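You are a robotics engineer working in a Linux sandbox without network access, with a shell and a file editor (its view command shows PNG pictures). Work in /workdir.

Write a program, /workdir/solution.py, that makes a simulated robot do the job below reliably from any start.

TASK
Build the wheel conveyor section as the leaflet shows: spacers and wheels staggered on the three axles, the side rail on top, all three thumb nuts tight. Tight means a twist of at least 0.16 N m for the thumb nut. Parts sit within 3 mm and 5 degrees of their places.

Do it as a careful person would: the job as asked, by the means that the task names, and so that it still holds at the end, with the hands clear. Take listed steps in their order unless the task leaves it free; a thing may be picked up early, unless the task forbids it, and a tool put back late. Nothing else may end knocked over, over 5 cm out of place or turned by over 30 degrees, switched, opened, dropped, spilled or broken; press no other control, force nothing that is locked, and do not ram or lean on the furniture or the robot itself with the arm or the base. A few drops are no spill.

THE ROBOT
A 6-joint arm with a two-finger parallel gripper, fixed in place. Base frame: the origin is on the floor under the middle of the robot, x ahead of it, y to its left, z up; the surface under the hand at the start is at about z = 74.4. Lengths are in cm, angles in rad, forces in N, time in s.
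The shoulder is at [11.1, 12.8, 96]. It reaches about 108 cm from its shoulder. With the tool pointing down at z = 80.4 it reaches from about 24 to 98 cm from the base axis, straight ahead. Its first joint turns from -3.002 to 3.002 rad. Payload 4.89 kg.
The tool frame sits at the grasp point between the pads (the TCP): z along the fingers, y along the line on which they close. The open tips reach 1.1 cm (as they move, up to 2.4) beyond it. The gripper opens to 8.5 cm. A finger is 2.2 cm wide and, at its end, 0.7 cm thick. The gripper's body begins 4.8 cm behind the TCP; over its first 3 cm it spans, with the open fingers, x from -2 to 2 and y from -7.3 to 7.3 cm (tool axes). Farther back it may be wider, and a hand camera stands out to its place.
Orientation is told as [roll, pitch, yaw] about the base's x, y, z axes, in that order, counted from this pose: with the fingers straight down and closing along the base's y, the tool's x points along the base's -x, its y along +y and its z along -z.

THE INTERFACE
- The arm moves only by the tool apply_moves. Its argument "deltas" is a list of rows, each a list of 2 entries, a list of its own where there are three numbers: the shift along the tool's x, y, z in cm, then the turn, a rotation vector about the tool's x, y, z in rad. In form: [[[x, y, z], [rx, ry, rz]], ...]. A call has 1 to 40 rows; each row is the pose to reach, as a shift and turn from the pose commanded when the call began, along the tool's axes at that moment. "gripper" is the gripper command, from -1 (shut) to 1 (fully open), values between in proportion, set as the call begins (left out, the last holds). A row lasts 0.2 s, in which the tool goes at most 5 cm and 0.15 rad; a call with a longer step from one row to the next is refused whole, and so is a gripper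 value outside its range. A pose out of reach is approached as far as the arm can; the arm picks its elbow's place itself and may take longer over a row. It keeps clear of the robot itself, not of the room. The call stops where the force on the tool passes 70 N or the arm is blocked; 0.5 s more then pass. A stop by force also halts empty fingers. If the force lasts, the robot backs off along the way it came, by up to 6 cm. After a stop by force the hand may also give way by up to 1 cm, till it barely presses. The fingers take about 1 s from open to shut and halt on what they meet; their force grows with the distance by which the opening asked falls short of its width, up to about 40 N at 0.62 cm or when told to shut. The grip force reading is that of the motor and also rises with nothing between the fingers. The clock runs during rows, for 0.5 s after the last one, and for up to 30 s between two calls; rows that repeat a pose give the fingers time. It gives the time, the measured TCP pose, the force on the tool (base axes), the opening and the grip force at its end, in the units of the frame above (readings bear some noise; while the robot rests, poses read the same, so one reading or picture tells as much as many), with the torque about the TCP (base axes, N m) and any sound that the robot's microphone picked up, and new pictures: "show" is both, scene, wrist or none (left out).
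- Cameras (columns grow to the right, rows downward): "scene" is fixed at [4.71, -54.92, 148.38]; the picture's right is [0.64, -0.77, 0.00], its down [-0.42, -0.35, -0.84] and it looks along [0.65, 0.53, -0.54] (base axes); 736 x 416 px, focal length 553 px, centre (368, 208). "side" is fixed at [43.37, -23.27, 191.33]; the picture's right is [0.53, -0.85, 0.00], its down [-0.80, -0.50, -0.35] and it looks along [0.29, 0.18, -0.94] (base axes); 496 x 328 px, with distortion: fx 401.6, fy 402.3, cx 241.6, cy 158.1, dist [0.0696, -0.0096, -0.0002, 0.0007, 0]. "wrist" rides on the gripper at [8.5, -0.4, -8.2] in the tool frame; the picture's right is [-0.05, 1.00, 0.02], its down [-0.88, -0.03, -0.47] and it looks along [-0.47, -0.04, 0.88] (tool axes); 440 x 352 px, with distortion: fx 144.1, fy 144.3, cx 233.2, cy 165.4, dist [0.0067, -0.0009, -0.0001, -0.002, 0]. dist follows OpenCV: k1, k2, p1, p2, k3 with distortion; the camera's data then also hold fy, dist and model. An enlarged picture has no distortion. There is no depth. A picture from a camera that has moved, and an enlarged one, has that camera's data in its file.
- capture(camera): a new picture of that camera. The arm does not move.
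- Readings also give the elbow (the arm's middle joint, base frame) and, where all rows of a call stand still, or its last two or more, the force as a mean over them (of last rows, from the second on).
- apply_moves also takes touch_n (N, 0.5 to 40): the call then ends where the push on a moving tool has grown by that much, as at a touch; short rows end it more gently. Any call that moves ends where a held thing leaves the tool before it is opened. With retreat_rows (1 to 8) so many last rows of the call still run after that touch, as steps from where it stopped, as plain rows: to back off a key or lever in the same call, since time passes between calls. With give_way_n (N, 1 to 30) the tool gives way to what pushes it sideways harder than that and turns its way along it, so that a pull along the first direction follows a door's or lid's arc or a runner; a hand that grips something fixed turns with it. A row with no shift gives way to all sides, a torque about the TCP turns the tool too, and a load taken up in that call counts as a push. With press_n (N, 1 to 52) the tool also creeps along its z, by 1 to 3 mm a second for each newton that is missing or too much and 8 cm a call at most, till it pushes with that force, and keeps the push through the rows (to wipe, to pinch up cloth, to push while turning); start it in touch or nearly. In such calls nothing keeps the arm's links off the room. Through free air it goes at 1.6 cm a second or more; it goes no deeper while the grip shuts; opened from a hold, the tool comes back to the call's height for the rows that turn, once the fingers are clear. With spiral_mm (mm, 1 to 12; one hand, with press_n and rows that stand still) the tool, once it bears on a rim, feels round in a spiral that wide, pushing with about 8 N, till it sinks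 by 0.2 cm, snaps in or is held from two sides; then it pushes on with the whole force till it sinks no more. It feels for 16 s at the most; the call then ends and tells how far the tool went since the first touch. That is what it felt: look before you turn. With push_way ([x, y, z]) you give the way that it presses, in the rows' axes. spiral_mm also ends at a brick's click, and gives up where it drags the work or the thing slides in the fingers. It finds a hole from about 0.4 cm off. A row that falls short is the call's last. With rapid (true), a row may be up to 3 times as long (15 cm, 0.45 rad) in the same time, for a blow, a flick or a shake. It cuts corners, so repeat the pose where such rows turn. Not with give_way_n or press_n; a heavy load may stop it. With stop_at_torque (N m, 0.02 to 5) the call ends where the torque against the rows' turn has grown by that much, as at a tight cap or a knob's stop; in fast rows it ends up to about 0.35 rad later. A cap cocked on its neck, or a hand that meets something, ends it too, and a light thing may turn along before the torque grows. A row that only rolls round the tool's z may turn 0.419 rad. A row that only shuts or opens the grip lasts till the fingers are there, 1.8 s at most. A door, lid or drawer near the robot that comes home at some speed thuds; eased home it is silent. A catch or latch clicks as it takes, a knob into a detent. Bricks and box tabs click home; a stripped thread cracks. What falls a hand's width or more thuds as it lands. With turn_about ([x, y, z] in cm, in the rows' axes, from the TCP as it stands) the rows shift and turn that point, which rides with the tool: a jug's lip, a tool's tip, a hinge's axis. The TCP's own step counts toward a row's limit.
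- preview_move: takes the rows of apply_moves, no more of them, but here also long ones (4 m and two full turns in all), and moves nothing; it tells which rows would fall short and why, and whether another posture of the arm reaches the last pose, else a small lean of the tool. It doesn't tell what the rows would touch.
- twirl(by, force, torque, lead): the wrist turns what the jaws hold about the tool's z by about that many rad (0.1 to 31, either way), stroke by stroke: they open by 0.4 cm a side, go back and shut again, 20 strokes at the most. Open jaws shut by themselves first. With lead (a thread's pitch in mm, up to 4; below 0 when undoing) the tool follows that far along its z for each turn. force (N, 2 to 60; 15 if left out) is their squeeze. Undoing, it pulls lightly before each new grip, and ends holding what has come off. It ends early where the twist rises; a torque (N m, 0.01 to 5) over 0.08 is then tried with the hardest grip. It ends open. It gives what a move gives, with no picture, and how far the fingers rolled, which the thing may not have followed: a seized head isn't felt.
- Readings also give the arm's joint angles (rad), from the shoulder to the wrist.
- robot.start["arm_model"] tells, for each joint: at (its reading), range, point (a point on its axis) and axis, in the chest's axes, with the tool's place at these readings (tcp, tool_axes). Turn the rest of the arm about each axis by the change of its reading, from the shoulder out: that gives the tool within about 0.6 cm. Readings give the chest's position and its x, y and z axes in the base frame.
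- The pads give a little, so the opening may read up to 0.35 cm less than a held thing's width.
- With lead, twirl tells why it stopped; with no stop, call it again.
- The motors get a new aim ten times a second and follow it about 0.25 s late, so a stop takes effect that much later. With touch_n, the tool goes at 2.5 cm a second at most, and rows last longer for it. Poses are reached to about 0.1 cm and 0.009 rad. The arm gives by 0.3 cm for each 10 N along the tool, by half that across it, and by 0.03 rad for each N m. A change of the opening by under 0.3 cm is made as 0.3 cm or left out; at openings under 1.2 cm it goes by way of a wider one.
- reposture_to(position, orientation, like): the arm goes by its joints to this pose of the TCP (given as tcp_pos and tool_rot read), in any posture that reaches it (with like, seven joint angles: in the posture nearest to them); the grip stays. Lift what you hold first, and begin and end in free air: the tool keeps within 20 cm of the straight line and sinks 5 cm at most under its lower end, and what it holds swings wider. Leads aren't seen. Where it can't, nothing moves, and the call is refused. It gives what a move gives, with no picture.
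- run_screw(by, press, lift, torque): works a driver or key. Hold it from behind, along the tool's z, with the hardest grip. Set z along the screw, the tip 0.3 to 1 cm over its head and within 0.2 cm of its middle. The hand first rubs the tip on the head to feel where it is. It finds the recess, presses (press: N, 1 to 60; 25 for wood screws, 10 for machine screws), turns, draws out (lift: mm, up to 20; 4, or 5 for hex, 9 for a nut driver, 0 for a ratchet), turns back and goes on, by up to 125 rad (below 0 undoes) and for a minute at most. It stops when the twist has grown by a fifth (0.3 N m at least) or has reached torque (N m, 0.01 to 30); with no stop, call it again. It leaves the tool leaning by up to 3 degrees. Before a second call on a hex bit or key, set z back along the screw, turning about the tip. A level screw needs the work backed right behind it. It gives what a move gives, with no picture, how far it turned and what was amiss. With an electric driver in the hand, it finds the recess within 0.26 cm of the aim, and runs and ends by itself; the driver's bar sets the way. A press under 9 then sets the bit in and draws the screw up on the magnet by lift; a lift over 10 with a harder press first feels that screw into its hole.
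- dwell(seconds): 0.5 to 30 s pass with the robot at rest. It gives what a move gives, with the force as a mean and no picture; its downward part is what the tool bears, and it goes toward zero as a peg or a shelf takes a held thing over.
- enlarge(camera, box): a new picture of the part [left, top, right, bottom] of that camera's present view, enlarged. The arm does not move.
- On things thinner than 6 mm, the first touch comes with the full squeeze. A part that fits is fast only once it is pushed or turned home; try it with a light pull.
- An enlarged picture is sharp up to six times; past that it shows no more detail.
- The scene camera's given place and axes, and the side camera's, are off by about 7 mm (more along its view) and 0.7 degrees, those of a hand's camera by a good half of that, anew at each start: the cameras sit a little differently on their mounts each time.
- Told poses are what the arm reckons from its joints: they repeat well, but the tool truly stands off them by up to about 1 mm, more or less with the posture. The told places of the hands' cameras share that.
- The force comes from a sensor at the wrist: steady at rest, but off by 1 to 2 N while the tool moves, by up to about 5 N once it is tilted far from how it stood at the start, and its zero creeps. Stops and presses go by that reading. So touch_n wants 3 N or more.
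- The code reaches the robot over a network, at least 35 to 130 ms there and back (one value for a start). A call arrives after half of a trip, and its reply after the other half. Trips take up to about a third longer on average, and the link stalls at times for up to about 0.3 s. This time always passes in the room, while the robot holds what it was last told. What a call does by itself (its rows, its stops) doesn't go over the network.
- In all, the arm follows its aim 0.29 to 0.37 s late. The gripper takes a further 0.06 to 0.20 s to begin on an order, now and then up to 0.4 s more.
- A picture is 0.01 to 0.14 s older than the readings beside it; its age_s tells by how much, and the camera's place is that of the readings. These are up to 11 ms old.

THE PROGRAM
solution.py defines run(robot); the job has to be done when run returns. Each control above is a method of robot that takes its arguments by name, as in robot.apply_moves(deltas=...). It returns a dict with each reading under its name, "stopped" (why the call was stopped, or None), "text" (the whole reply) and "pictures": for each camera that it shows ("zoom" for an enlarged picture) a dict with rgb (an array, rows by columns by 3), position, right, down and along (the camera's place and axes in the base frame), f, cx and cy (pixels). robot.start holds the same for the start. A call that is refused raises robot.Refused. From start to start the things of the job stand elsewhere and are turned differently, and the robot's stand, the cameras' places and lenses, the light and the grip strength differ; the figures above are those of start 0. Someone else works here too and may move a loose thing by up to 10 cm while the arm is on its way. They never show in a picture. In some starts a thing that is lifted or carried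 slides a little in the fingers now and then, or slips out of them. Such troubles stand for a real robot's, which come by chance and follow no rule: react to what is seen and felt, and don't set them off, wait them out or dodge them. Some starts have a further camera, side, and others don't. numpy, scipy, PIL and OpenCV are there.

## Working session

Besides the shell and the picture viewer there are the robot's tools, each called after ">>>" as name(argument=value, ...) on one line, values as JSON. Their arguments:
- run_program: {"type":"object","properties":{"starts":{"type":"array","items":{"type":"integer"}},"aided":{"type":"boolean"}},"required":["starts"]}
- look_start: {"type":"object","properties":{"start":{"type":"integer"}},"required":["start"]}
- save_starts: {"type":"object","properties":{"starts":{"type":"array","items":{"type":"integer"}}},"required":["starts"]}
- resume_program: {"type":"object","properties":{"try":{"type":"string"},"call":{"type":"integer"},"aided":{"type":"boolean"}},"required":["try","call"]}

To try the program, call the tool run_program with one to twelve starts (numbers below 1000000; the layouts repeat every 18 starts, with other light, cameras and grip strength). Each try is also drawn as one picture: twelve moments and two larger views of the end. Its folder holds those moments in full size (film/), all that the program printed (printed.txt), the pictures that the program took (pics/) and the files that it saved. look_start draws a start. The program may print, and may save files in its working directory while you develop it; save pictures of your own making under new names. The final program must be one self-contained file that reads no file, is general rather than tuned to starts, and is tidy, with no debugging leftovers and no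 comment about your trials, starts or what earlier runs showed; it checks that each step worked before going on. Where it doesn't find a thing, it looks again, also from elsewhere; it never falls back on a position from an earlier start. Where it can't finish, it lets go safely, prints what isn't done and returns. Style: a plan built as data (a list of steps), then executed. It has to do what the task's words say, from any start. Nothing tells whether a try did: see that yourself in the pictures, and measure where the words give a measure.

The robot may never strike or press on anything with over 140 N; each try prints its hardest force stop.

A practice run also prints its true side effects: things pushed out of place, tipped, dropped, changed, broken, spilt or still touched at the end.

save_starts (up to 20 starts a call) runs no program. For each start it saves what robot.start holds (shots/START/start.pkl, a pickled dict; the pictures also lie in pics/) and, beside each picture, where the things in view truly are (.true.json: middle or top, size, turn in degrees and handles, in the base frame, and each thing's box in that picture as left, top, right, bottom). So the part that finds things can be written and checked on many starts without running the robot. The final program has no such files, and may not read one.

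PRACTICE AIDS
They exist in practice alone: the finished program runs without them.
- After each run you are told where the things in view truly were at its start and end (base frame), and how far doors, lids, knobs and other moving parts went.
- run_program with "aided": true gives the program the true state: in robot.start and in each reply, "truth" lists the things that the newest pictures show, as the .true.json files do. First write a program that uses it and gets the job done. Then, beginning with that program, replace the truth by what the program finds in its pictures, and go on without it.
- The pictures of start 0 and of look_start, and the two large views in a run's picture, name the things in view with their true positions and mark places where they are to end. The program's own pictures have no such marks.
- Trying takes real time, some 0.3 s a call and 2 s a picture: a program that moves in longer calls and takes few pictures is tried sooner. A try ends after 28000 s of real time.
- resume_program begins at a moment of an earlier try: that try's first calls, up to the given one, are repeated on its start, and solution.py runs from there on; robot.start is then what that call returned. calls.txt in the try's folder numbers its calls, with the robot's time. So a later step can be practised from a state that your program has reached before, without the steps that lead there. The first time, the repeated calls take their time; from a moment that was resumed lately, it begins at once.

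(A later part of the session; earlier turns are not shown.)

>>> run_program(starts=[66,67,68,69,70,71,72,73,74,75,76,77])

```text
start 66: the program ran to its end; ended at 1296 s after 573 calls; force stops 0; side effects: none; picture: runs/022_start66/film.png
truly, at the start (base frame, cm): short spacer middle [73.5, 40.9, 75.1], turned -78.0 degrees; skate wheel middle [55.6, 48.9, 75.2], turned 112.0 degrees; long spacer middle [48.9, 56.0, 76.2], turned -104.0 degrees; skate wheel middle [41.1, 61.3, 75.2], turned 147.0 degrees; long spacer middle [49.9, 48.0, 76.2], turned 177.0 degrees; long spacer middle [58.2, 12.5, 76.2], turned 9.0 degrees; skate wheel middle [56.6, 7.9, 75.2], turned -41.0 degrees; long spacer middle [67.1, 56.0, 76.2], turned -40.0 degrees; skate wheel middle [31.6, 41.1, 75.2], turned 25.0 degrees; short spacer middle [54.6, 20.1, 75.1], turned 59.0 degrees; short spacer middle [79.1, 15.8, 75.1], turned 85.0 degrees; skate wheel middle [7.3, 60.6, 75.2], turned 51.0 degrees; long spacer middle [68.1, 0.4, 76.2], turned -143.0 degrees; skate wheel middle [66.5, 25.0, 75.2], turned -22.0 degrees; long spacer middle [71.6, 9.5, 76.2], turned 45.0 degrees; side rail middle [25.9, 73.2, 75.0], turned -87.0 degrees
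truly, at the end (base frame, cm): short spacer middle [40.2, 47.9, 77.9], turned -80.0 degrees; skate wheel middle [51.5, 39.1, 79.3], turned 68.0 degrees; long spacer middle [51.5, 39.1, 81.8], turned -123.0 degrees; skate wheel middle [40.2, 48.0, 79.3], turned 145.0 degrees; long spacer middle [45.8, 43.5, 79.0], turned -147.0 degrees; long spacer middle [40.2, 47.9, 81.8], turned -24.0 degrees; skate wheel middle [45.8, 43.5, 86.6], turned -42.0 degrees; long spacer middle [45.8, 43.5, 84.1], turned -40.0 degrees; skate wheel middle [45.8, 43.5, 81.5], turned 26.0 degrees; short spacer middle [51.4, 39.1, 77.9], turned 62.0 degrees; short spacer middle [45.8, 43.5, 88.0], turned 83.0 degrees; skate wheel middle [40.3, 47.9, 84.3], turned 51.0 degrees; long spacer middle [40.2, 47.9, 86.9], turned -145.0 degrees; skate wheel middle [51.5, 39.0, 84.3], turned -23.0 degrees; long spacer middle [51.5, 39.1, 86.9], turned 45.0 degrees; side rail middle [45.8, 43.5, 89.2], turned -38.0 degrees
The conveyor section is built and its thumb nuts are tight.

start 67: the program ran to its end; ended at 1418 s after 561 calls; force stops 0; side effects: none; picture: runs/022_start67/film.png
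truly, at the start (base frame, cm): short spacer middle [62.3, 59.5, 75.4], turned 82.0 degrees; skate wheel middle [18.7, 74.2, 75.5], turned -136.0 degrees; long spacer middle [52.2, 30.3, 76.7], turned -70.0 degrees; skate wheel middle [47.8, 38.1, 75.5], turned -137.0 degrees; long spacer middle [76.2, 48.7, 76.7], turned 75.0 degrees; long spacer middle [66.7, 42.6, 76.7], turned 101.0 degrees; skate wheel middle [30.8, 78.6, 75.5], turned -121.0 degrees; long spacer middle [73.5, 7.8, 76.7], turned -34.0 degrees; skate wheel middle [57.9, 63.2, 75.5], turned 41.0 degrees; short spacer middle [70.6, 42.6, 75.4], turned -110.0 degrees; short spacer middle [88.1, 32.3, 75.4], turned -43.0 degrees; skate wheel middle [34.6, 43.2, 75.5], turned -155.0 degrees; long spacer middle [70.6, 37.5, 76.7], turned 64.0 degrees; skate wheel middle [40.0, 26.2, 75.5], turned -48.0 degrees; long spacer middle [68.2, 14.5, 76.7], turned -60.0 degrees; side rail middle [44.0, 75.7, 75.3], turned 142.0 degrees
truly, at the end (base frame, cm): short spacer middle [45.5, 55.9, 78.6], turned 149.0 degrees; skate wheel middle [45.6, 55.9, 86.0], turned -140.0 degrees; long spacer middle [56.1, 43.5, 83.1], turned -110.0 degrees; skate wheel middle [56.1, 43.6, 80.2], turned -166.0 degrees; long spacer middle [45.6, 55.9, 83.1], turned 73.0 degrees; long spacer middle [50.9, 49.7, 79.9], turned 104.0 degrees; skate wheel middle [50.8, 49.7, 88.5], turned -122.0 degrees; long spacer middle [45.5, 55.9, 88.8], turned -29.0 degrees; skate wheel middle [50.9, 49.7, 82.8], turned -6.0 degrees; short spacer middle [56.1, 43.5, 78.6], turned -95.0 degrees; short spacer middle [50.8, 49.7, 90.1], turned -16.0 degrees; skate wheel middle [45.5, 55.9, 80.2], turned -154.0 degrees; long spacer middle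 [50.8, 49.7, 85.6], turned 62.0 degrees; skate wheel middle [56.1, 43.5, 86.0], turned -49.0 degrees; long spacer middle [56.2, 43.5, 88.8], turned -61.0 degrees; side rail middle [50.8, 49.8, 91.5], turned -49.0 degrees
The conveyor section is built and its thumb nuts are tight.

start 68: the program ran to its end; ended at 1326 s after 541 calls; force stops 0; side effects: none; picture: runs/022_start68/film.png
truly, at the start (base frame, cm): short spacer middle [51.5, 7.7, 75.2], turned -104.0 degrees; skate wheel middle [38.9, 21.4, 75.3], turned 116.0 degrees; long spacer middle [46.6, 27.1, 76.4], turned 124.0 degrees; skate wheel middle [53.5, 18.0, 75.3], turned 5.0 degrees; long spacer middle [44.1, 6.6, 76.4], turned 173.0 degrees; long spacer middle [78.2, -2.0, 76.4], turned 50.0 degrees; skate wheel middle [22.9, 59.3, 75.3], turned 143.0 degrees; long spacer middle [75.4, 37.8, 76.4], turned 14.0 degrees; skate wheel middle [20.0, 48.3, 75.3], turned -113.0 degrees; short spacer middle [68.9, 28.4, 75.2], turned 147.0 degrees; short spacer middle [59.0, 5.0, 75.2], turned 112.0 degrees; skate wheel middle [17.6, 65.1, 75.3], turned -6.0 degrees; long spacer middle [82.9, 29.8, 76.4], turned -11.0 degrees; skate wheel middle [49.1, -8.2, 75.3], turned 99.0 degrees; long spacer middle [72.3, 20.4, 76.4], turned -101.0 degrees; side rail middle [37.4, 62.9, 75.1], turned -19.0 degrees
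truly, at the end (base frame, cm): short spacer middle [49.5, 33.9, 89.8], turned -101.0 degrees; skate wheel middle [49.5, 34.0, 82.5], turned 119.0 degrees; long spacer middle [49.6, 34.0, 79.6], turned -74.0 degrees; skate wheel middle [55.0, 28.1, 79.9], turned 11.0 degrees; long spacer middle [44.0, 39.9, 82.8], turned 171.0 degrees; long spacer middle [44.0, 39.9, 88.5], turned 52.0 degrees; skate wheel middle [55.1, 28.0, 85.7], turned 97.0 degrees; long spacer middle [49.6, 34.0, 85.4], turned 16.0 degrees; skate wheel middle [44.0, 39.9, 79.9], turned -114.0 degrees; short spacer middle [55.0, 28.0, 78.3], turned 155.0 degrees; short spacer middle [44.1, 39.9, 78.3], turned 88.0 degrees; skate wheel middle [49.6, 34.0, 88.2], turned -5.0 degrees; long spacer middle [55.0, 28.0, 88.5], turned -13.0 degrees; skate wheel middle [44.0, 39.9, 85.7], turned 99.0 degrees; long spacer middle [55.0, 28.0, 82.8], turned -114.0 degrees; side rail middle [49.5, 33.9, 91.2], turned 133.0 degrees
The conveyor section is built and its thumb nuts are tight.

start 69: the program ran to its end; ended at 1485 s after 601 calls; force stops 0; side effects: none; picture: runs/022_start69/film.png
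truly, at the start (base frame, cm): short spacer middle [68.2, 44.8, 74.5], turned 64.0 degrees; skate wheel middle [55.6, 59.8, 74.6], turned -36.0 degrees; long spacer middle [16.3, 53.1, 75.8], turned -98.0 degrees; skate wheel middle [32.2, 23.2, 74.6], turned 20.0 degrees; long spacer middle [35.6, 40.2, 75.8], turned 69.0 degrees; long spacer middle [72.6, 29.6, 75.8], turned 171.0 degrees; skate wheel middle [11.1, 62.3, 74.6], turned 171.0 degrees; long spacer middle [65.1, 52.1, 75.8], turned 29.0 degrees; skate wheel middle [43.0, 68.9, 74.6], turned -101.0 degrees; short spacer middle [31.4, 35.5, 74.5], turned 1.0 degrees; short spacer middle [44.3, 58.7, 74.5], turned 80.0 degrees; skate wheel middle [31.4, 73.5, 74.6], turned -95.0 degrees; long spacer middle [59.9, 37.7, 75.8], turned 40.0 degrees; skate wheel middle [-2.3, 86.8, 74.6], turned -70.0 degrees; long spacer middle [48.8, 7.7, 75.8], turned -110.0 degrees; side rail middle [18.6, 90.5, 74.4], turned 95.0 degrees
truly, at the end (base frame, cm): short spacer middle [36.9, 57.1, 89.0], turned 65.0 degrees; skate wheel middle [30.8, 62.1, 79.2], turned -29.0 degrees; long spacer middle [43.1, 52.0, 82.0], turned -101.0 degrees; skate wheel middle [36.9, 57.1, 87.4], turned 20.0 degrees; long spacer middle [36.9, 57.1, 78.9], turned 76.0 degrees; long spacer middle [43.1, 52.0, 87.7], turned 166.0 degrees; skate wheel middle [43.1, 51.9, 84.9], turned 172.0 degrees; long spacer middle [30.9, 62.1, 82.0], turned 22.0 degrees; skate wheel middle [37.0, 57.0, 81.8], turned -86.0 degrees; short spacer middle [30.8, 62.2, 77.7], turned 4.0 degrees; short spacer middle [43.1, 51.9, 77.7], turned 70.0 degrees; skate wheel middle [43.1, 52.0, 79.2], turned -95.0 degrees; long spacer middle [36.9, 57.1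, 84.6], turned 38.0 degrees; skate wheel middle [30.9, 62.1, 84.9], turned -70.0 degrees; long spacer middle [30.9, 62.2, 87.7], turned -118.0 degrees; side rail middle [37.0, 57.1, 90.3], turned 140.0 degrees
The conveyor section is built and its thumb nuts are tight.

start 70: the program ran to its end; ended at 1465 s after 619 calls; force stops 0; side effects: none; picture: runs/022_start70/film.png
truly, at the start (base frame, cm): short spacer middle [96.4, -5.9, 74.5], turned 8.0 degrees; skate wheel middle [45.5, 50.3, 74.6], turned 163.0 degrees; long spacer middle [86.2, 14.4, 75.7], turned 19.0 degrees; skate wheel middle [90.9, 11.8, 74.6], turned -76.0 degrees; long spacer middle [88.9, -11.5, 75.7], turned -147.0 degrees; long spacer middle [73.5, -8.1, 75.7], turned -20.0 degrees; skate wheel middle [22.5, 23.4, 74.6], turned -165.0 degrees; long spacer middle [82.7, -4.3, 75.7], turned 45.0 degrees; skate wheel middle [70.1, 32.2, 74.6], turned 48.0 degrees; short spacer middle [98.9, -10.1, 74.5], turned -121.0 degrees; short spacer middle [48.4, 10.1, 74.5], turned 139.0 degrees; skate wheel middle [96.4, -17.8, 74.6], turned 35.0 degrees; long spacer middle [68.0, 4.2, 75.7], turned 70.0 degrees; skate wheel middle [32.0, 40.4, 74.6], turned -26.0 degrees; long spacer middle [95.9, 15.2, 75.7], turned -90.0 degrees; side rail middle [53.4, 42.3, 74.4], turned -140.0 degrees
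truly, at the end (base frame, cm): short spacer middle [63.5, 24.7, 77.5], turned -37.0 degrees; skate wheel middle [63.5, 24.7, 79.1], turned -177.0 degrees; long spacer middle [69.3, 19.5, 78.8], turned -42.0 degrees; skate wheel middle [69.3, 19.5, 81.5], turned -78.0 degrees; long spacer middle [63.5, 24.7, 87.4], turned -154.0 degrees; long spacer middle [75.1, 14.2, 87.4], turned -20.0 degrees; skate wheel middle [63.5, 24.7, 84.6], turned -166.0 degrees; long spacer middle [69.3, 19.5, 84.3], turned 46.0 degrees; skate wheel middle [75.1, 14.3, 79.1], turned 9.0 degrees; short spacer middle [69.3, 19.4, 88.6], turned -73.0 degrees; skate wheel middle [69.3, 19.4, 87.1], turned 50.0 degrees; long spacer middle [75.1, 14.3, 81.8], turned 73.0 degrees; skate wheel middle [75.1, 14.2, 84.6], turned -28.0 degrees; long spacer middle [63.5, 24.7, 81.8], turned -98.0 degrees; side rail middle [69.3, 19.5, 89.9], turned -42.0 degrees; thumb nut middle [75.1, 14.2, 91.6], turned 87.0 degrees
The conveyor section is built and its thumb nuts are tight.

start 71: the program ran to its end; ended at 1319 s after 565 calls; force stops 0; side effects: none; picture: runs/022_start71/film.png
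truly, at the start (base frame, cm): short spacer middle [16.0, 61.5, 73.7], turned -144.0 degrees; skate wheel middle [53.2, 62.6, 73.8], turned 13.0 degrees; long spacer middle [43.4, 73.7, 74.9], turned -65.0 degrees; skate wheel middle [29.6, 59.1, 73.8], turned -91.0 degrees; long spacer middle [32.6, 74.2, 74.9], turned -73.0 degrees; long spacer middle [41.7, 59.6, 74.9], turned 105.0 degrees; skate wheel middle [-26.2, 85.8, 73.8], turned -180.0 degrees; long spacer middle [52.2, 53.7, 74.9], turned -53.0 degrees; skate wheel middle [57.8, 43.6, 73.8], turned 79.0 degrees; short spacer middle [-7.7, 93.8, 73.7], turned 127.0 degrees; short spacer middle [-23.2, 60.6, 73.7], turned 92.0 degrees; skate wheel middle [38.9, 69.4, 73.8], turned 95.0 degrees; long spacer middle [46.9, 65.9, 74.9], turned -172.0 degrees; skate wheel middle [-6.5, 64.6, 73.8], turned 23.0 degrees; long spacer middle [66.7, 76.6, 74.9], turned -168.0 degrees; side rail middle [-13.4, 76.0, 73.6], turned 9.0 degrees
truly, at the end (base frame, cm): skate wheel middle [21.4, 70.7, 83.2], turned 14.0 degrees; long spacer middle [21.4, 70.6, 80.6], turned -68.0 degrees; skate wheel middle [14.1, 70.8, 80.3], turned -91.0 degrees; long spacer middle [14.1, 70.8, 77.7], turned -68.0 degrees; long spacer middle [14.0, 70.8, 82.9], turned 103.0 degrees; skate wheel middle [14.0, 70.8, 85.5], turned -180.0 degrees; long spacer middle [21.4, 70.7, 85.8], turned -54.0 degrees; skate wheel middle [6.8, 71.1, 83.2], turned 78.0 degrees; short spacer middle [6.8, 71.0, 76.6], turned 156.0 degrees; short spacer middle [14.1, 70.8, 86.9], turned 92.0 degrees; skate wheel middle [6.8, 71.0, 78.0], turned 155.0 degrees; long spacer middle [6.8, 71.1, 80.6], turned -170.0 degrees; skate wheel middle [21.4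, 70.6, 78.0], turned 23.0 degrees; long spacer middle [6.8, 71.0, 85.8], turned -138.0 degrees; side rail middle [14.0, 70.8, 88.2], turned 178.0 degrees; thumb nut middle [21.4, 70.7, 89.8], turned 123.0 degrees
The conveyor section is built and its thumb nuts are tight.

start 72: the program ran to its end; ended at 1323 s after 597 calls; force stops 0; side effects: none; picture: runs/022_start72/film.png
truly, at the start (base frame, cm): short spacer middle [47.8, -8.2, 75.1], turned -64.0 degrees; skate wheel middle [72.4, -14.2, 75.2], turned 131.0 degrees; long spacer middle [80.2, -14.1, 76.3], turned 65.0 degrees; skate wheel middle [66.6, -5.1, 75.2], turned -138.0 degrees; long spacer middle [86.8, -16.0, 76.3], turned 146.0 degrees; long spacer middle [73.2, -22.9, 76.3], turned 98.0 degrees; skate wheel middle [76.9, 34.8, 75.2], turned -94.0 degrees; long spacer middle [85.4, 11.9, 76.3], turned -8.0 degrees; skate wheel middle [86.6, -34.4, 75.2], turned -83.0 degrees; short spacer middle [84.6, -27.0, 75.1], turned -67.0 degrees; short spacer middle [69.3, 32.7, 75.1], turned -163.0 degrees; skate wheel middle [73.1, 26.0, 75.2], turned -108.0 degrees; long spacer middle [72.2, -27.1, 76.3], turned 175.0 degrees; skate wheel middle [86.7, -1.2, 75.2], turned 71.0 degrees; long spacer middle [57.0, -11.1, 76.3], turned 59.0 degrees; side rail middle [91.0, 32.2, 75.0], turned 74.0 degrees
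truly, at the end (base frame, cm): short spacer middle [79.5, 6.0, 88.5], turned -68.0 degrees; skate wheel middle [79.5, 6.0, 81.8], turned 85.0 degrees; long spacer middle [78.9, -1.5, 82.1], turned 122.0 degrees; skate wheel middle [80.0, 13.4, 79.5], turned -139.0 degrees; long spacer middle [79.5, 6.0, 84.4], turned 147.0 degrees; long spacer middle [80.0, 13.5, 82.1], turned 15.0 degrees; skate wheel middle [79.5, 6.0, 87.1], turned -93.0 degrees; long spacer middle [79.5, 6.0, 79.2], turned -30.0 degrees; skate wheel middle [80.0, 13.4, 84.7], turned -83.0 degrees; short spacer middle [80.0, 13.4, 78.0], turned -94.0 degrees; short spacer middle [78.9, -1.5, 78.0], turned -156.0 degrees; skate wheel middle [78.9, -1.4, 84.7], turned -107.0 degrees; long spacer middle [80.0, 13.4, 87.4], turned 175.0 degrees; skate wheel middle [78.9, -1.4, 79.5], turned -120.0 degrees; long spacer middle [78.9, -1.4, 87.4], turned 61.0 degrees; side rail middle [79.5, 6.0, 89.8], turned 86.0 degrees
The conveyor section is built and its thumb nuts are tight.

start 73: the program ran to its end; ended at 1491 s after 589 calls; force stops 0; side effects: none; picture: runs/022_start73/film.png
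truly, at the start (base frame, cm): short spacer middle [72.3, -38.9, 74.1], turned -64.0 degrees; skate wheel middle [55.9, 3.3, 74.2], turned -108.0 degrees; long spacer middle [66.9, -28.8, 75.4], turned -147.0 degrees; skate wheel middle [55.7, 12.8, 74.2], turned 168.0 degrees; long spacer middle [74.7, 8.0, 75.4], turned 168.0 degrees; long spacer middle [41.4, -4.8, 75.4], turned 22.0 degrees; skate wheel middle [60.7, -41.0, 74.2], turned -128.0 degrees; long spacer middle [66.7, -23.1, 75.4], turned 85.0 degrees; skate wheel middle [77.5, -3.5, 74.2], turned 172.0 degrees; short spacer middle [63.6, -36.5, 74.1], turned 47.0 degrees; short spacer middle [79.1, -41.0, 74.1], turned 31.0 degrees; skate wheel middle [53.9, 40.1, 74.2], turned 67.0 degrees; long spacer middle [50.8, -43.2, 75.4], turned -100.0 degrees; skate wheel middle [79.2, 26.3, 74.2], turned -121.0 degrees; long spacer middle [51.7, -9.0, 75.4], turned -110.0 degrees; side rail middle [82.2, 42.1, 74.0], turned 46.0 degrees
truly, at the end (base frame, cm): short spacer middle [66.5, 13.2, 77.3], turned -55.0 degrees; skate wheel middle [66.6, 13.2, 78.8], turned -106.0 degrees; long spacer middle [66.6, 13.2, 81.7], turned -164.0 degrees; skate wheel middle [67.5, 5.2, 81.4], turned 172.0 degrees; long spacer middle [67.6, 5.2, 78.5], turned -14.0 degrees; long spacer middle [68.4, -2.8, 87.4], turned 29.0 degrees; skate wheel middle [66.5, 13.2, 84.5], turned -128.0 degrees; long spacer middle [68.4, -2.7, 81.7], turned 39.0 degrees; skate wheel middle [68.4, -2.8, 78.8], turned 157.0 degrees; short spacer middle [68.4, -2.8, 77.3], turned -18.0 degrees; short spacer middle [67.5, 5.2, 88.6], turned -17.0 degrees; skate wheel middle [67.5, 5.2, 87.0], turned 67.0 degrees; long spacer middle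 [66.5, 13.1, 87.4], turned -106.0 degrees; skate wheel middle [68.4, -2.8, 84.5], turned -123.0 degrees; long spacer middle [67.5, 5.2, 84.2], turned -98.0 degrees; side rail middle [67.5, 5.1, 90.0], turned 97.0 degrees
The conveyor section is built and its thumb nuts are tight.

start 74: the program ran to its end; ended at 1464 s after 578 calls; force stops 0; side effects: none; picture: runs/022_start74/film.png
truly, at the start (base frame, cm): short spacer middle [3.2, 69.9, 75.0], turned -90.0 degrees; skate wheel middle [50.0, 64.1, 75.1], turned -129.0 degrees; long spacer middle [64.4, 51.1, 76.2], turned -149.0 degrees; skate wheel middle [79.3, 25.8, 75.1], turned 146.0 degrees; long spacer middle [35.9, 44.0, 76.2], turned 172.0 degrees; long spacer middle [66.9, 24.7, 76.2], turned -92.0 degrees; skate wheel middle [70.9, 48.8, 75.1], turned 87.0 degrees; long spacer middle [59.0, 59.0, 76.2], turned -36.0 degrees; skate wheel middle [0.7, 78.7, 75.1], turned 39.0 degrees; short spacer middle [64.4, 54.6, 75.0], turned 155.0 degrees; short spacer middle [53.1, 69.2, 75.0], turned -26.0 degrees; skate wheel middle [22.6, 68.0, 75.1], turned 46.0 degrees; long spacer middle [53.2, 35.5, 76.2], turned 151.0 degrees; skate wheel middle [41.5, 82.3, 75.1], turned -129.0 degrees; long spacer middle [58.8, 51.7, 76.2], turned -170.0 degrees; side rail middle [23.3, 82.5, 74.9], turned 162.0 degrees
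truly, at the end (base frame, cm): short spacer middle [47.6, 52.1, 88.8], turned -115.0 degrees; skate wheel middle [47.6, 52.2, 81.9], turned -129.0 degrees; long spacer middle [47.5, 52.2, 84.6], turned -154.0 degrees; skate wheel middle [47.5, 52.2, 87.3], turned 147.0 degrees; long spacer middle [53.6, 47.3, 87.6], turned 169.0 degrees; long spacer middle [41.7, 57.0, 87.6], turned -93.0 degrees; skate wheel middle [53.6, 47.3, 79.5], turned 118.0 degrees; long spacer middle [41.6, 57.0, 82.2], turned -36.0 degrees; skate wheel middle [41.6, 57.0, 84.9], turned 37.0 degrees; short spacer middle [53.5, 47.3, 78.0], turned 105.0 degrees; short spacer middle [41.6, 56.9, 78.0], turned -20.0 degrees; skate wheel middle [41.6, 56.9, 79.5], turned 40.0 degrees; long spacer middle [53.6, 47.3, 82.2], turned 155.0 degrees; skate wheel middle [53.6, 47.3, 84.9], turned -130.0 degrees; long spacer middle [47.6, 52.1, 79.2], turned 178.0 degrees; side rail middle [47.6, 52.1, 90.1], turned -39.0 degrees
The conveyor section is built and its thumb nuts are tight.

start 75: the program ran to its end; ended at 1379 s after 573 calls; force stops 0; side effects: none; picture: runs/022_start75/film.png
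truly, at the start (base frame, cm): short spacer middle [64.6, -50.0, 74.4], turned -137.0 degrees; skate wheel middle [94.6, -39.7, 74.5], turned 112.0 degrees; long spacer middle [43.4, -19.3, 75.6], turned -5.0 degrees; skate wheel middle [62.3, 35.1, 74.5], turned 164.0 degrees; long spacer middle [69.1, -40.7, 75.6], turned 76.0 degrees; long spacer middle [60.8, -50.5, 75.6], turned 176.0 degrees; skate wheel middle [60.7, -68.3, 74.5], turned 65.0 degrees; long spacer middle [79.0, -51.5, 75.6], turned 124.0 degrees; skate wheel middle [61.0, -2.0, 74.5], turned 40.0 degrees; short spacer middle [52.4, -9.6, 74.4], turned -117.0 degrees; short spacer middle [63.3, -22.6, 74.4], turned -25.0 degrees; skate wheel middle [52.1, -36.4, 74.5], turned 38.0 degrees; long spacer middle [48.4, -33.7, 75.6], turned 28.0 degrees; skate wheel middle [58.1, 20.4, 74.5], turned -167.0 degrees; long spacer middle [74.7, -45.4, 75.6], turned 125.0 degrees; side rail middle [67.5, 4.7, 74.3], turned 176.0 degrees
truly, at the end (base frame, cm): short spacer middle [70.9, -16.7, 87.4], turned -134.0 degrees; skate wheel middle [71.7, -9.5, 78.7], turned 141.0 degrees; long spacer middle [71.6, -9.6, 86.3], turned -6.0 degrees; skate wheel middle [71.7, -9.5, 83.7], turned 159.0 degrees; long spacer middle [70.9, -16.7, 78.4], turned 60.0 degrees; long spacer middle [71.7, -9.5, 81.2], turned -164.0 degrees; skate wheel middle [70.9, -16.7, 86.0], turned 67.0 degrees; long spacer middle [70.1, -23.8, 86.3], turned 121.0 degrees; skate wheel middle [70.1, -23.9, 78.7], turned 86.0 degrees; short spacer middle [71.7, -9.5, 77.2], turned -151.0 degrees; short spacer middle [70.2, -23.8, 77.2], turned -7.0 degrees; skate wheel middle [70.9, -16.7, 80.9], turned 52.0 degrees; long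 spacer middle [70.9, -16.7, 83.5], turned 10.0 degrees; skate wheel middle [70.1, -23.8, 83.7], turned -171.0 degrees; long spacer middle [70.1, -23.9, 81.2], turned 119.0 degrees; side rail middle [70.9, -16.7, 88.6], turned -96.0 degrees
Not done: check the whole section

start 76: the program ran to its end; ended at 1380 s after 555 calls; force stops 0; side effects: none; picture: runs/022_start76/film.png
truly, at the start (base frame, cm): short spacer middle [39.0, 6.3, 74.3], turned 48.0 degrees; skate wheel middle [39.2, -17.3, 74.4], turned -173.0 degrees; long spacer middle [48.7, -25.3, 75.5], turned 108.0 degrees; skate wheel middle [48.1, 17.3, 74.4], turned 59.0 degrees; long spacer middle [44.6, 4.4, 75.5], turned -159.0 degrees; long spacer middle [66.4, -19.8, 75.5], turned 25.0 degrees; skate wheel middle [53.5, -20.3, 74.4], turned -42.0 degrees; long spacer middle [69.3, 0.4, 75.5], turned 62.0 degrees; skate wheel middle [58.1, -24.6, 74.4], turned 74.0 degrees; short spacer middle [48.8, 29.7, 74.3], turned 163.0 degrees; short spacer middle [30.1, 10.7, 74.3], turned 37.0 degrees; skate wheel middle [60.7, -47.4, 74.4], turned -92.0 degrees; long spacer middle [49.8, 3.8, 75.5], turned -132.0 degrees; skate wheel middle [70.6, 34.5, 74.4], turned 5.0 degrees; long spacer middle [52.8, -35.7, 75.5], turned 95.0 degrees; side rail middle [62.3, 36.3, 74.2], turned -94.0 degrees
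truly, at the end (base frame, cm): short spacer middle [56.0, 11.4, 77.3], turned 37.0 degrees; skate wheel middle [56.1, -3.5, 84.0], turned -172.0 degrees; long spacer middle [56.1, -3.5, 86.7], turned 111.0 degrees; skate wheel middle [56.1, -3.5, 78.7], turned 59.0 degrees; long spacer middle [56.1, -3.5, 81.4], turned -160.0 degrees; long spacer middle [56.1, 11.5, 81.4], turned 22.0 degrees; skate wheel middle [56.0, 4.0, 81.1], turned -44.0 degrees; long spacer middle [56.1, 3.9, 83.7], turned 60.0 degrees; skate wheel middle [56.0, 11.5, 78.7], turned 75.0 degrees; short spacer middle [56.1, 3.9, 87.8], turned 23.0 degrees; skate wheel middle [56.0, 11.4, 84.0], turned -91.0 degrees; long spacer middle [56.1, 3.9, 78.4], turned -134.0 degrees; skate wheel middle [56.1, 3.9, 86.4], turned 6.0 degrees; long spacer middle [56.1, 11.4, 86.7], turned 96.0 degrees; side rail middle [56.0, 3.9, 89.1], turned -90.0 degrees; thumb nut middle [56.0, 11.4, 90.8], turned -159.0 degrees
The conveyor section is built and its thumb nuts are tight.

start 77: the program ran to its end; ended at 1369 s after 648 calls; force stops 0; side effects: none; picture: runs/022_start77/film.png
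truly, at the start (base frame, cm): short spacer middle [62.1, -6.0, 74.4], turned -67.0 degrees; skate wheel middle [45.7, -17.8, 74.5], turned 69.0 degrees; long spacer middle [72.6, -38.4, 75.5], turned -56.0 degrees; skate wheel middle [62.9, -1.1, 74.5], turned -26.0 degrees; long spacer middle [62.8, -52.5, 75.5], turned 172.0 degrees; long spacer middle [62.4, -48.2, 75.5], turned 175.0 degrees; skate wheel middle [59.5, -31.2, 74.5], turned -47.0 degrees; long spacer middle [75.8, -16.0, 75.5], turned -5.0 degrees; skate wheel middle [78.4, -7.6, 74.5], turned 165.0 degrees; short spacer middle [70.2, -66.4, 74.4], turned -169.0 degrees; short spacer middle [54.4, 27.2, 74.4], turned 58.0 degrees; skate wheel middle [54.1, -14.2, 74.5], turned -73.0 degrees; long spacer middle [75.3, -31.8, 75.5], turned 153.0 degrees; skate wheel middle [55.6, 17.6, 74.5], turned -36.0 degrees; long spacer middle [76.5, -24.2, 75.5], turned 125.0 degrees; side rail middle [89.0, 11.1, 74.3], turned -66.0 degrees
truly, at the end (base frame, cm): short spacer middle [68.7, -23.8, 77.2], turned 25.0 degrees; skate wheel middle [69.6, -16.5, 86.1], turned 69.0 degrees; long spacer middle [70.4, -9.4, 81.3], turned -61.0 degrees; skate wheel middle [69.5, -16.5, 81.0], turned -25.0 degrees; long spacer middle [70.4, -9.3, 86.4], turned 174.0 degrees; long spacer middle [68.7, -23.8, 86.4], turned -116.0 degrees; skate wheel middle [70.3, -9.3, 78.7], turned -50.0 degrees; long spacer middle [69.5, -16.5, 78.4], turned 27.0 degrees; skate wheel middle [68.7, -23.8, 78.7], turned -178.0 degrees; short spacer middle [69.5, -16.5, 87.6], turned -157.0 degrees; short spacer middle [70.4, -9.3, 77.2], turned 76.0 degrees; skate wheel middle [68.7, -23.8, 83.8], turned -55.0 degrees; long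 spacer middle [69.5, -16.5, 83.6], turned 162.0 degrees; skate wheel middle [70.3, -9.3, 83.8], turned -36.0 degrees; long spacer middle [68.7, -23.8, 81.3], turned -60.0 degrees; side rail middle [69.5, -16.5, 88.8], turned 84.0 degrees
Not done: check the whole section
```

```bash
cd /workdir && ls && ls runs | tail -15 && grep -E "inspect|PRINT" runs/022_*/log.txt | cut -c1-220 && wc -l src/*
```

```text
build.py
data
dev
pics
runs
shots
solution.py
src
start0
021_start63
021_start64
021_start65
022_start66
022_start67
022_start68
022_start69
022_start70
022_start71
022_start72
022_start73
022_start74
022_start75
022_start76
022_start77
runs/022_start66/log.txt:[333 p125 t486] PRINT put a wheel on the middle axle (layer 4): the fingers didn't close on the wheel
runs/022_start66/log.txt:[567 p169 t1287]    inspect long spacer 0.9583333 1.0
runs/022_start66/log.txt:[569 p170 t1290]    inspect short spacer 0.6796875 1.0
runs/022_start66/log.txt:[571 p171 t1292]    inspect long spacer 1.0 1.0
runs/022_start66/log.txt:[573 p171 t1296] PRINT The conveyor section is built and its thumb nuts are tight.
runs/022_start67/log.txt:[153 p91 t196] PRINT put a short spacer on the left axle (layer 1): the short spacer doesn't lie as it seemed to
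runs/022_start67/log.txt:[555 p169 t1408]    inspect long spacer 0.98128253 1.0
runs/022_start67/log.txt:[557 p170 t1410]    inspect short spacer 1.0 1.0
runs/022_start67/log.txt:[559 p171 t1413]    inspect long spacer 1.0 1.0
runs/022_start67/log.txt:[561 p171 t1418] PRINT The conveyor section is built and its thumb nuts are tight.
runs/022_start68/log.txt:[143 p82 t173] PRINT put a short spacer on the left axle (layer 1): the fingers didn't close on the short spacer
runs/022_start68/log.txt:[535 p161 t1318]    inspect long spacer 1.0 1.0
runs/022_start68/log.txt:[537 p162 t1320]    inspect short spacer 0.8203125 1.0
runs/022_start68/log.txt:[539 p163 t1322]    inspect long spacer 1.0 1.0
runs/022_start68/log.txt:[541 p163 t1326] PRINT The conveyor section is built and its thumb nuts are tight.
runs/022_start69/log.txt:[393 p143 t610] PRINT put a long spacer on the left axle (layer 5): stopped in row 9: the held thing left the tool
runs/022_start69/log.txt:[595 p182 t1475]    inspect long spacer 1.0 1.0
runs/022_start69/log.txt:[597 p183 t1478]    inspect short spacer 0.9638672 1.0
runs/022_start69/log.txt:[599 p184 t1480]    inspect long spacer 0.9166667 1.0
runs/022_start69/log.txt:[601 p184 t1484] PRINT The conveyor section is built and its thumb nuts are tight.
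runs/022_start70/log.txt:[208 p97 t280] PRINT put a wheel on the left axle (layer 2): stopped in row 9: the held thing left the tool
runs/022_start70/log.txt:[243 p113 t340] PRINT put a wheel on the left axle (layer 2): the wheel doesn't lie as it seemed to
runs/022_start70/log.txt:[613 p179 t1456]    inspect long spacer 1.0 1.0
runs/022_start70/log.txt:[615 p180 t1458]    inspect short spacer 0.8828125 1.0
runs/022_start70/log.txt:[617 p181 t1460]    inspect long spacer 0.84350586 1.0
runs/022_start70/log.txt:[619 p181 t1464] PRINT The conveyor section is built and its thumb nuts are tight.
runs/022_start71/log.txt:[559 p162 t1310]    inspect long spacer 0.8984375 1.0
runs/022_start71/log.txt:[561 p163 t1312]    inspect short spacer 0.6510417 1.0
runs/022_start71/log.txt:[563 p164 t1314]    inspect long spacer 0.9975586 1.0
runs/022_start71/log.txt:[565 p164 t1319] PRINT The conveyor section is built and its thumb nuts are tight.
runs/022_start72/log.txt:[233 p129 t314] PRINT put a wheel on the left axle (layer 2): the fingers didn't close on the wheel
runs/022_start72/log.txt:[591 p193 t1314]    inspect long spacer 1.0 1.0
runs/022_start72/log.txt:[593 p194 t1317]    inspect short spacer 0.7005208 1.0
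runs/022_start72/log.txt:[595 p195 t1319]    inspect long spacer 0.8333333 1.0
runs/022_start72/log.txt:[597 p195 t1324] PRINT The conveyor section is built and its thumb nuts are tight.
runs/022_start73/log.txt:[583 p174 t1482]    inspect long spacer 0.8601888 1.0
runs/022_start73/log.txt:[585 p175 t1484]    inspect short spacer 0.9166667 1.0
runs/022_start73/log.txt:[587 p176 t1486]    inspect long spacer 0.8976237 1.0
runs/022_start73/log.txt:[589 p176 t1491] PRINT The conveyor section is built and its thumb nuts are tight.
runs/022_start74/log.txt:[175 p97 t222] PRINT put a wheel on the right axle (layer 2): the fingers didn't close on the wheel
runs/022_start74/log.txt:[572 p172 t1455]    inspect long spacer 0.8333333 1.0
runs/022_start74/log.txt:[574 p173 t1457]    inspect short spacer 0.9713542 1.0
runs/022_start74/log.txt:[576 p174 t1460]    inspect long spacer 0.75 1.0
runs/022_start74/log.txt:[578 p174 t1464] PRINT The conveyor section is built and its thumb nuts are tight.
runs/022_start75/log.txt:[563 p159 t1367]    inspect long spacer 0.5439453 1.0
runs/022_start75/log.txt:[563 p159 t1367] PRINT check the whole section: a long spacer is not seen under the rail
runs/022_start75/log.txt:[567 p160 t1371]    inspect long spacer 0.38728842 1.0
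runs/022_start75/log.txt:[567 p160 t1371] PRINT check the whole section: a long spacer is not seen under the rail
runs/022_start75/log.txt:[571 p161 t1374]    inspect long spacer 0.5944824 1.0
runs/022_start75/log.txt:[571 p161 t1374] PRINT check the whole section: a long spacer is not seen under the rail
runs/022_start75/log.txt:[573 p161 t1379] PRINT Not done: check the whole section
runs/022_start76/log.txt:[497 p143 t1122] PRINT set a thumb nut on the left axle: stopped in row 6: the held thing left the tool
runs/022_start76/log.txt:[549 p152 t1371]    inspect long spacer 0.62524414 1.0
runs/022_start76/log.txt:[551 p153 t1374]    inspect short spacer 0.6510417 1.0
runs/022_start76/log.txt:[553 p154 t1376]    inspect long spacer 0.7480469 1.0
runs/022_start76/log.txt:[555 p154 t1380] PRINT The conveyor section is built and its thumb nuts are tight.
runs/022_start77/log.txt:[638 p184 t1360]    inspect long spacer 0.018880209 1.0
runs/022_start77/log.txt:[638 p184 t1360] PRINT check the whole section: a long spacer is not seen under the rail
runs/022_start77/log.txt:[642 p185 t1362]    inspect long spacer 0.17456055 1.0
runs/022_start77/log.txt:[642 p185 t1362] PRINT check the whole section: a long spacer is not seen under the rail
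runs/022_start77/log.txt:[646 p186 t1365]    inspect long spacer 0.009358724 1.0
runs/022_start77/log.txt:[646 p186 t1365] PRINT check the whole section: a long spacer is not seen under the rail
runs/022_start77/log.txt:[648 p186 t1369] PRINT Not done: check the whole section
  260 src/a_shapes.py
  195 src/b_vision.py
  215 src/c_arm.py
  257 src/d_bench.py
  260 src/e_planner.py
  260 src/f_scout.py
  313 src/g_fitter.py
   50 src/h_plan.py
 1810 total
```

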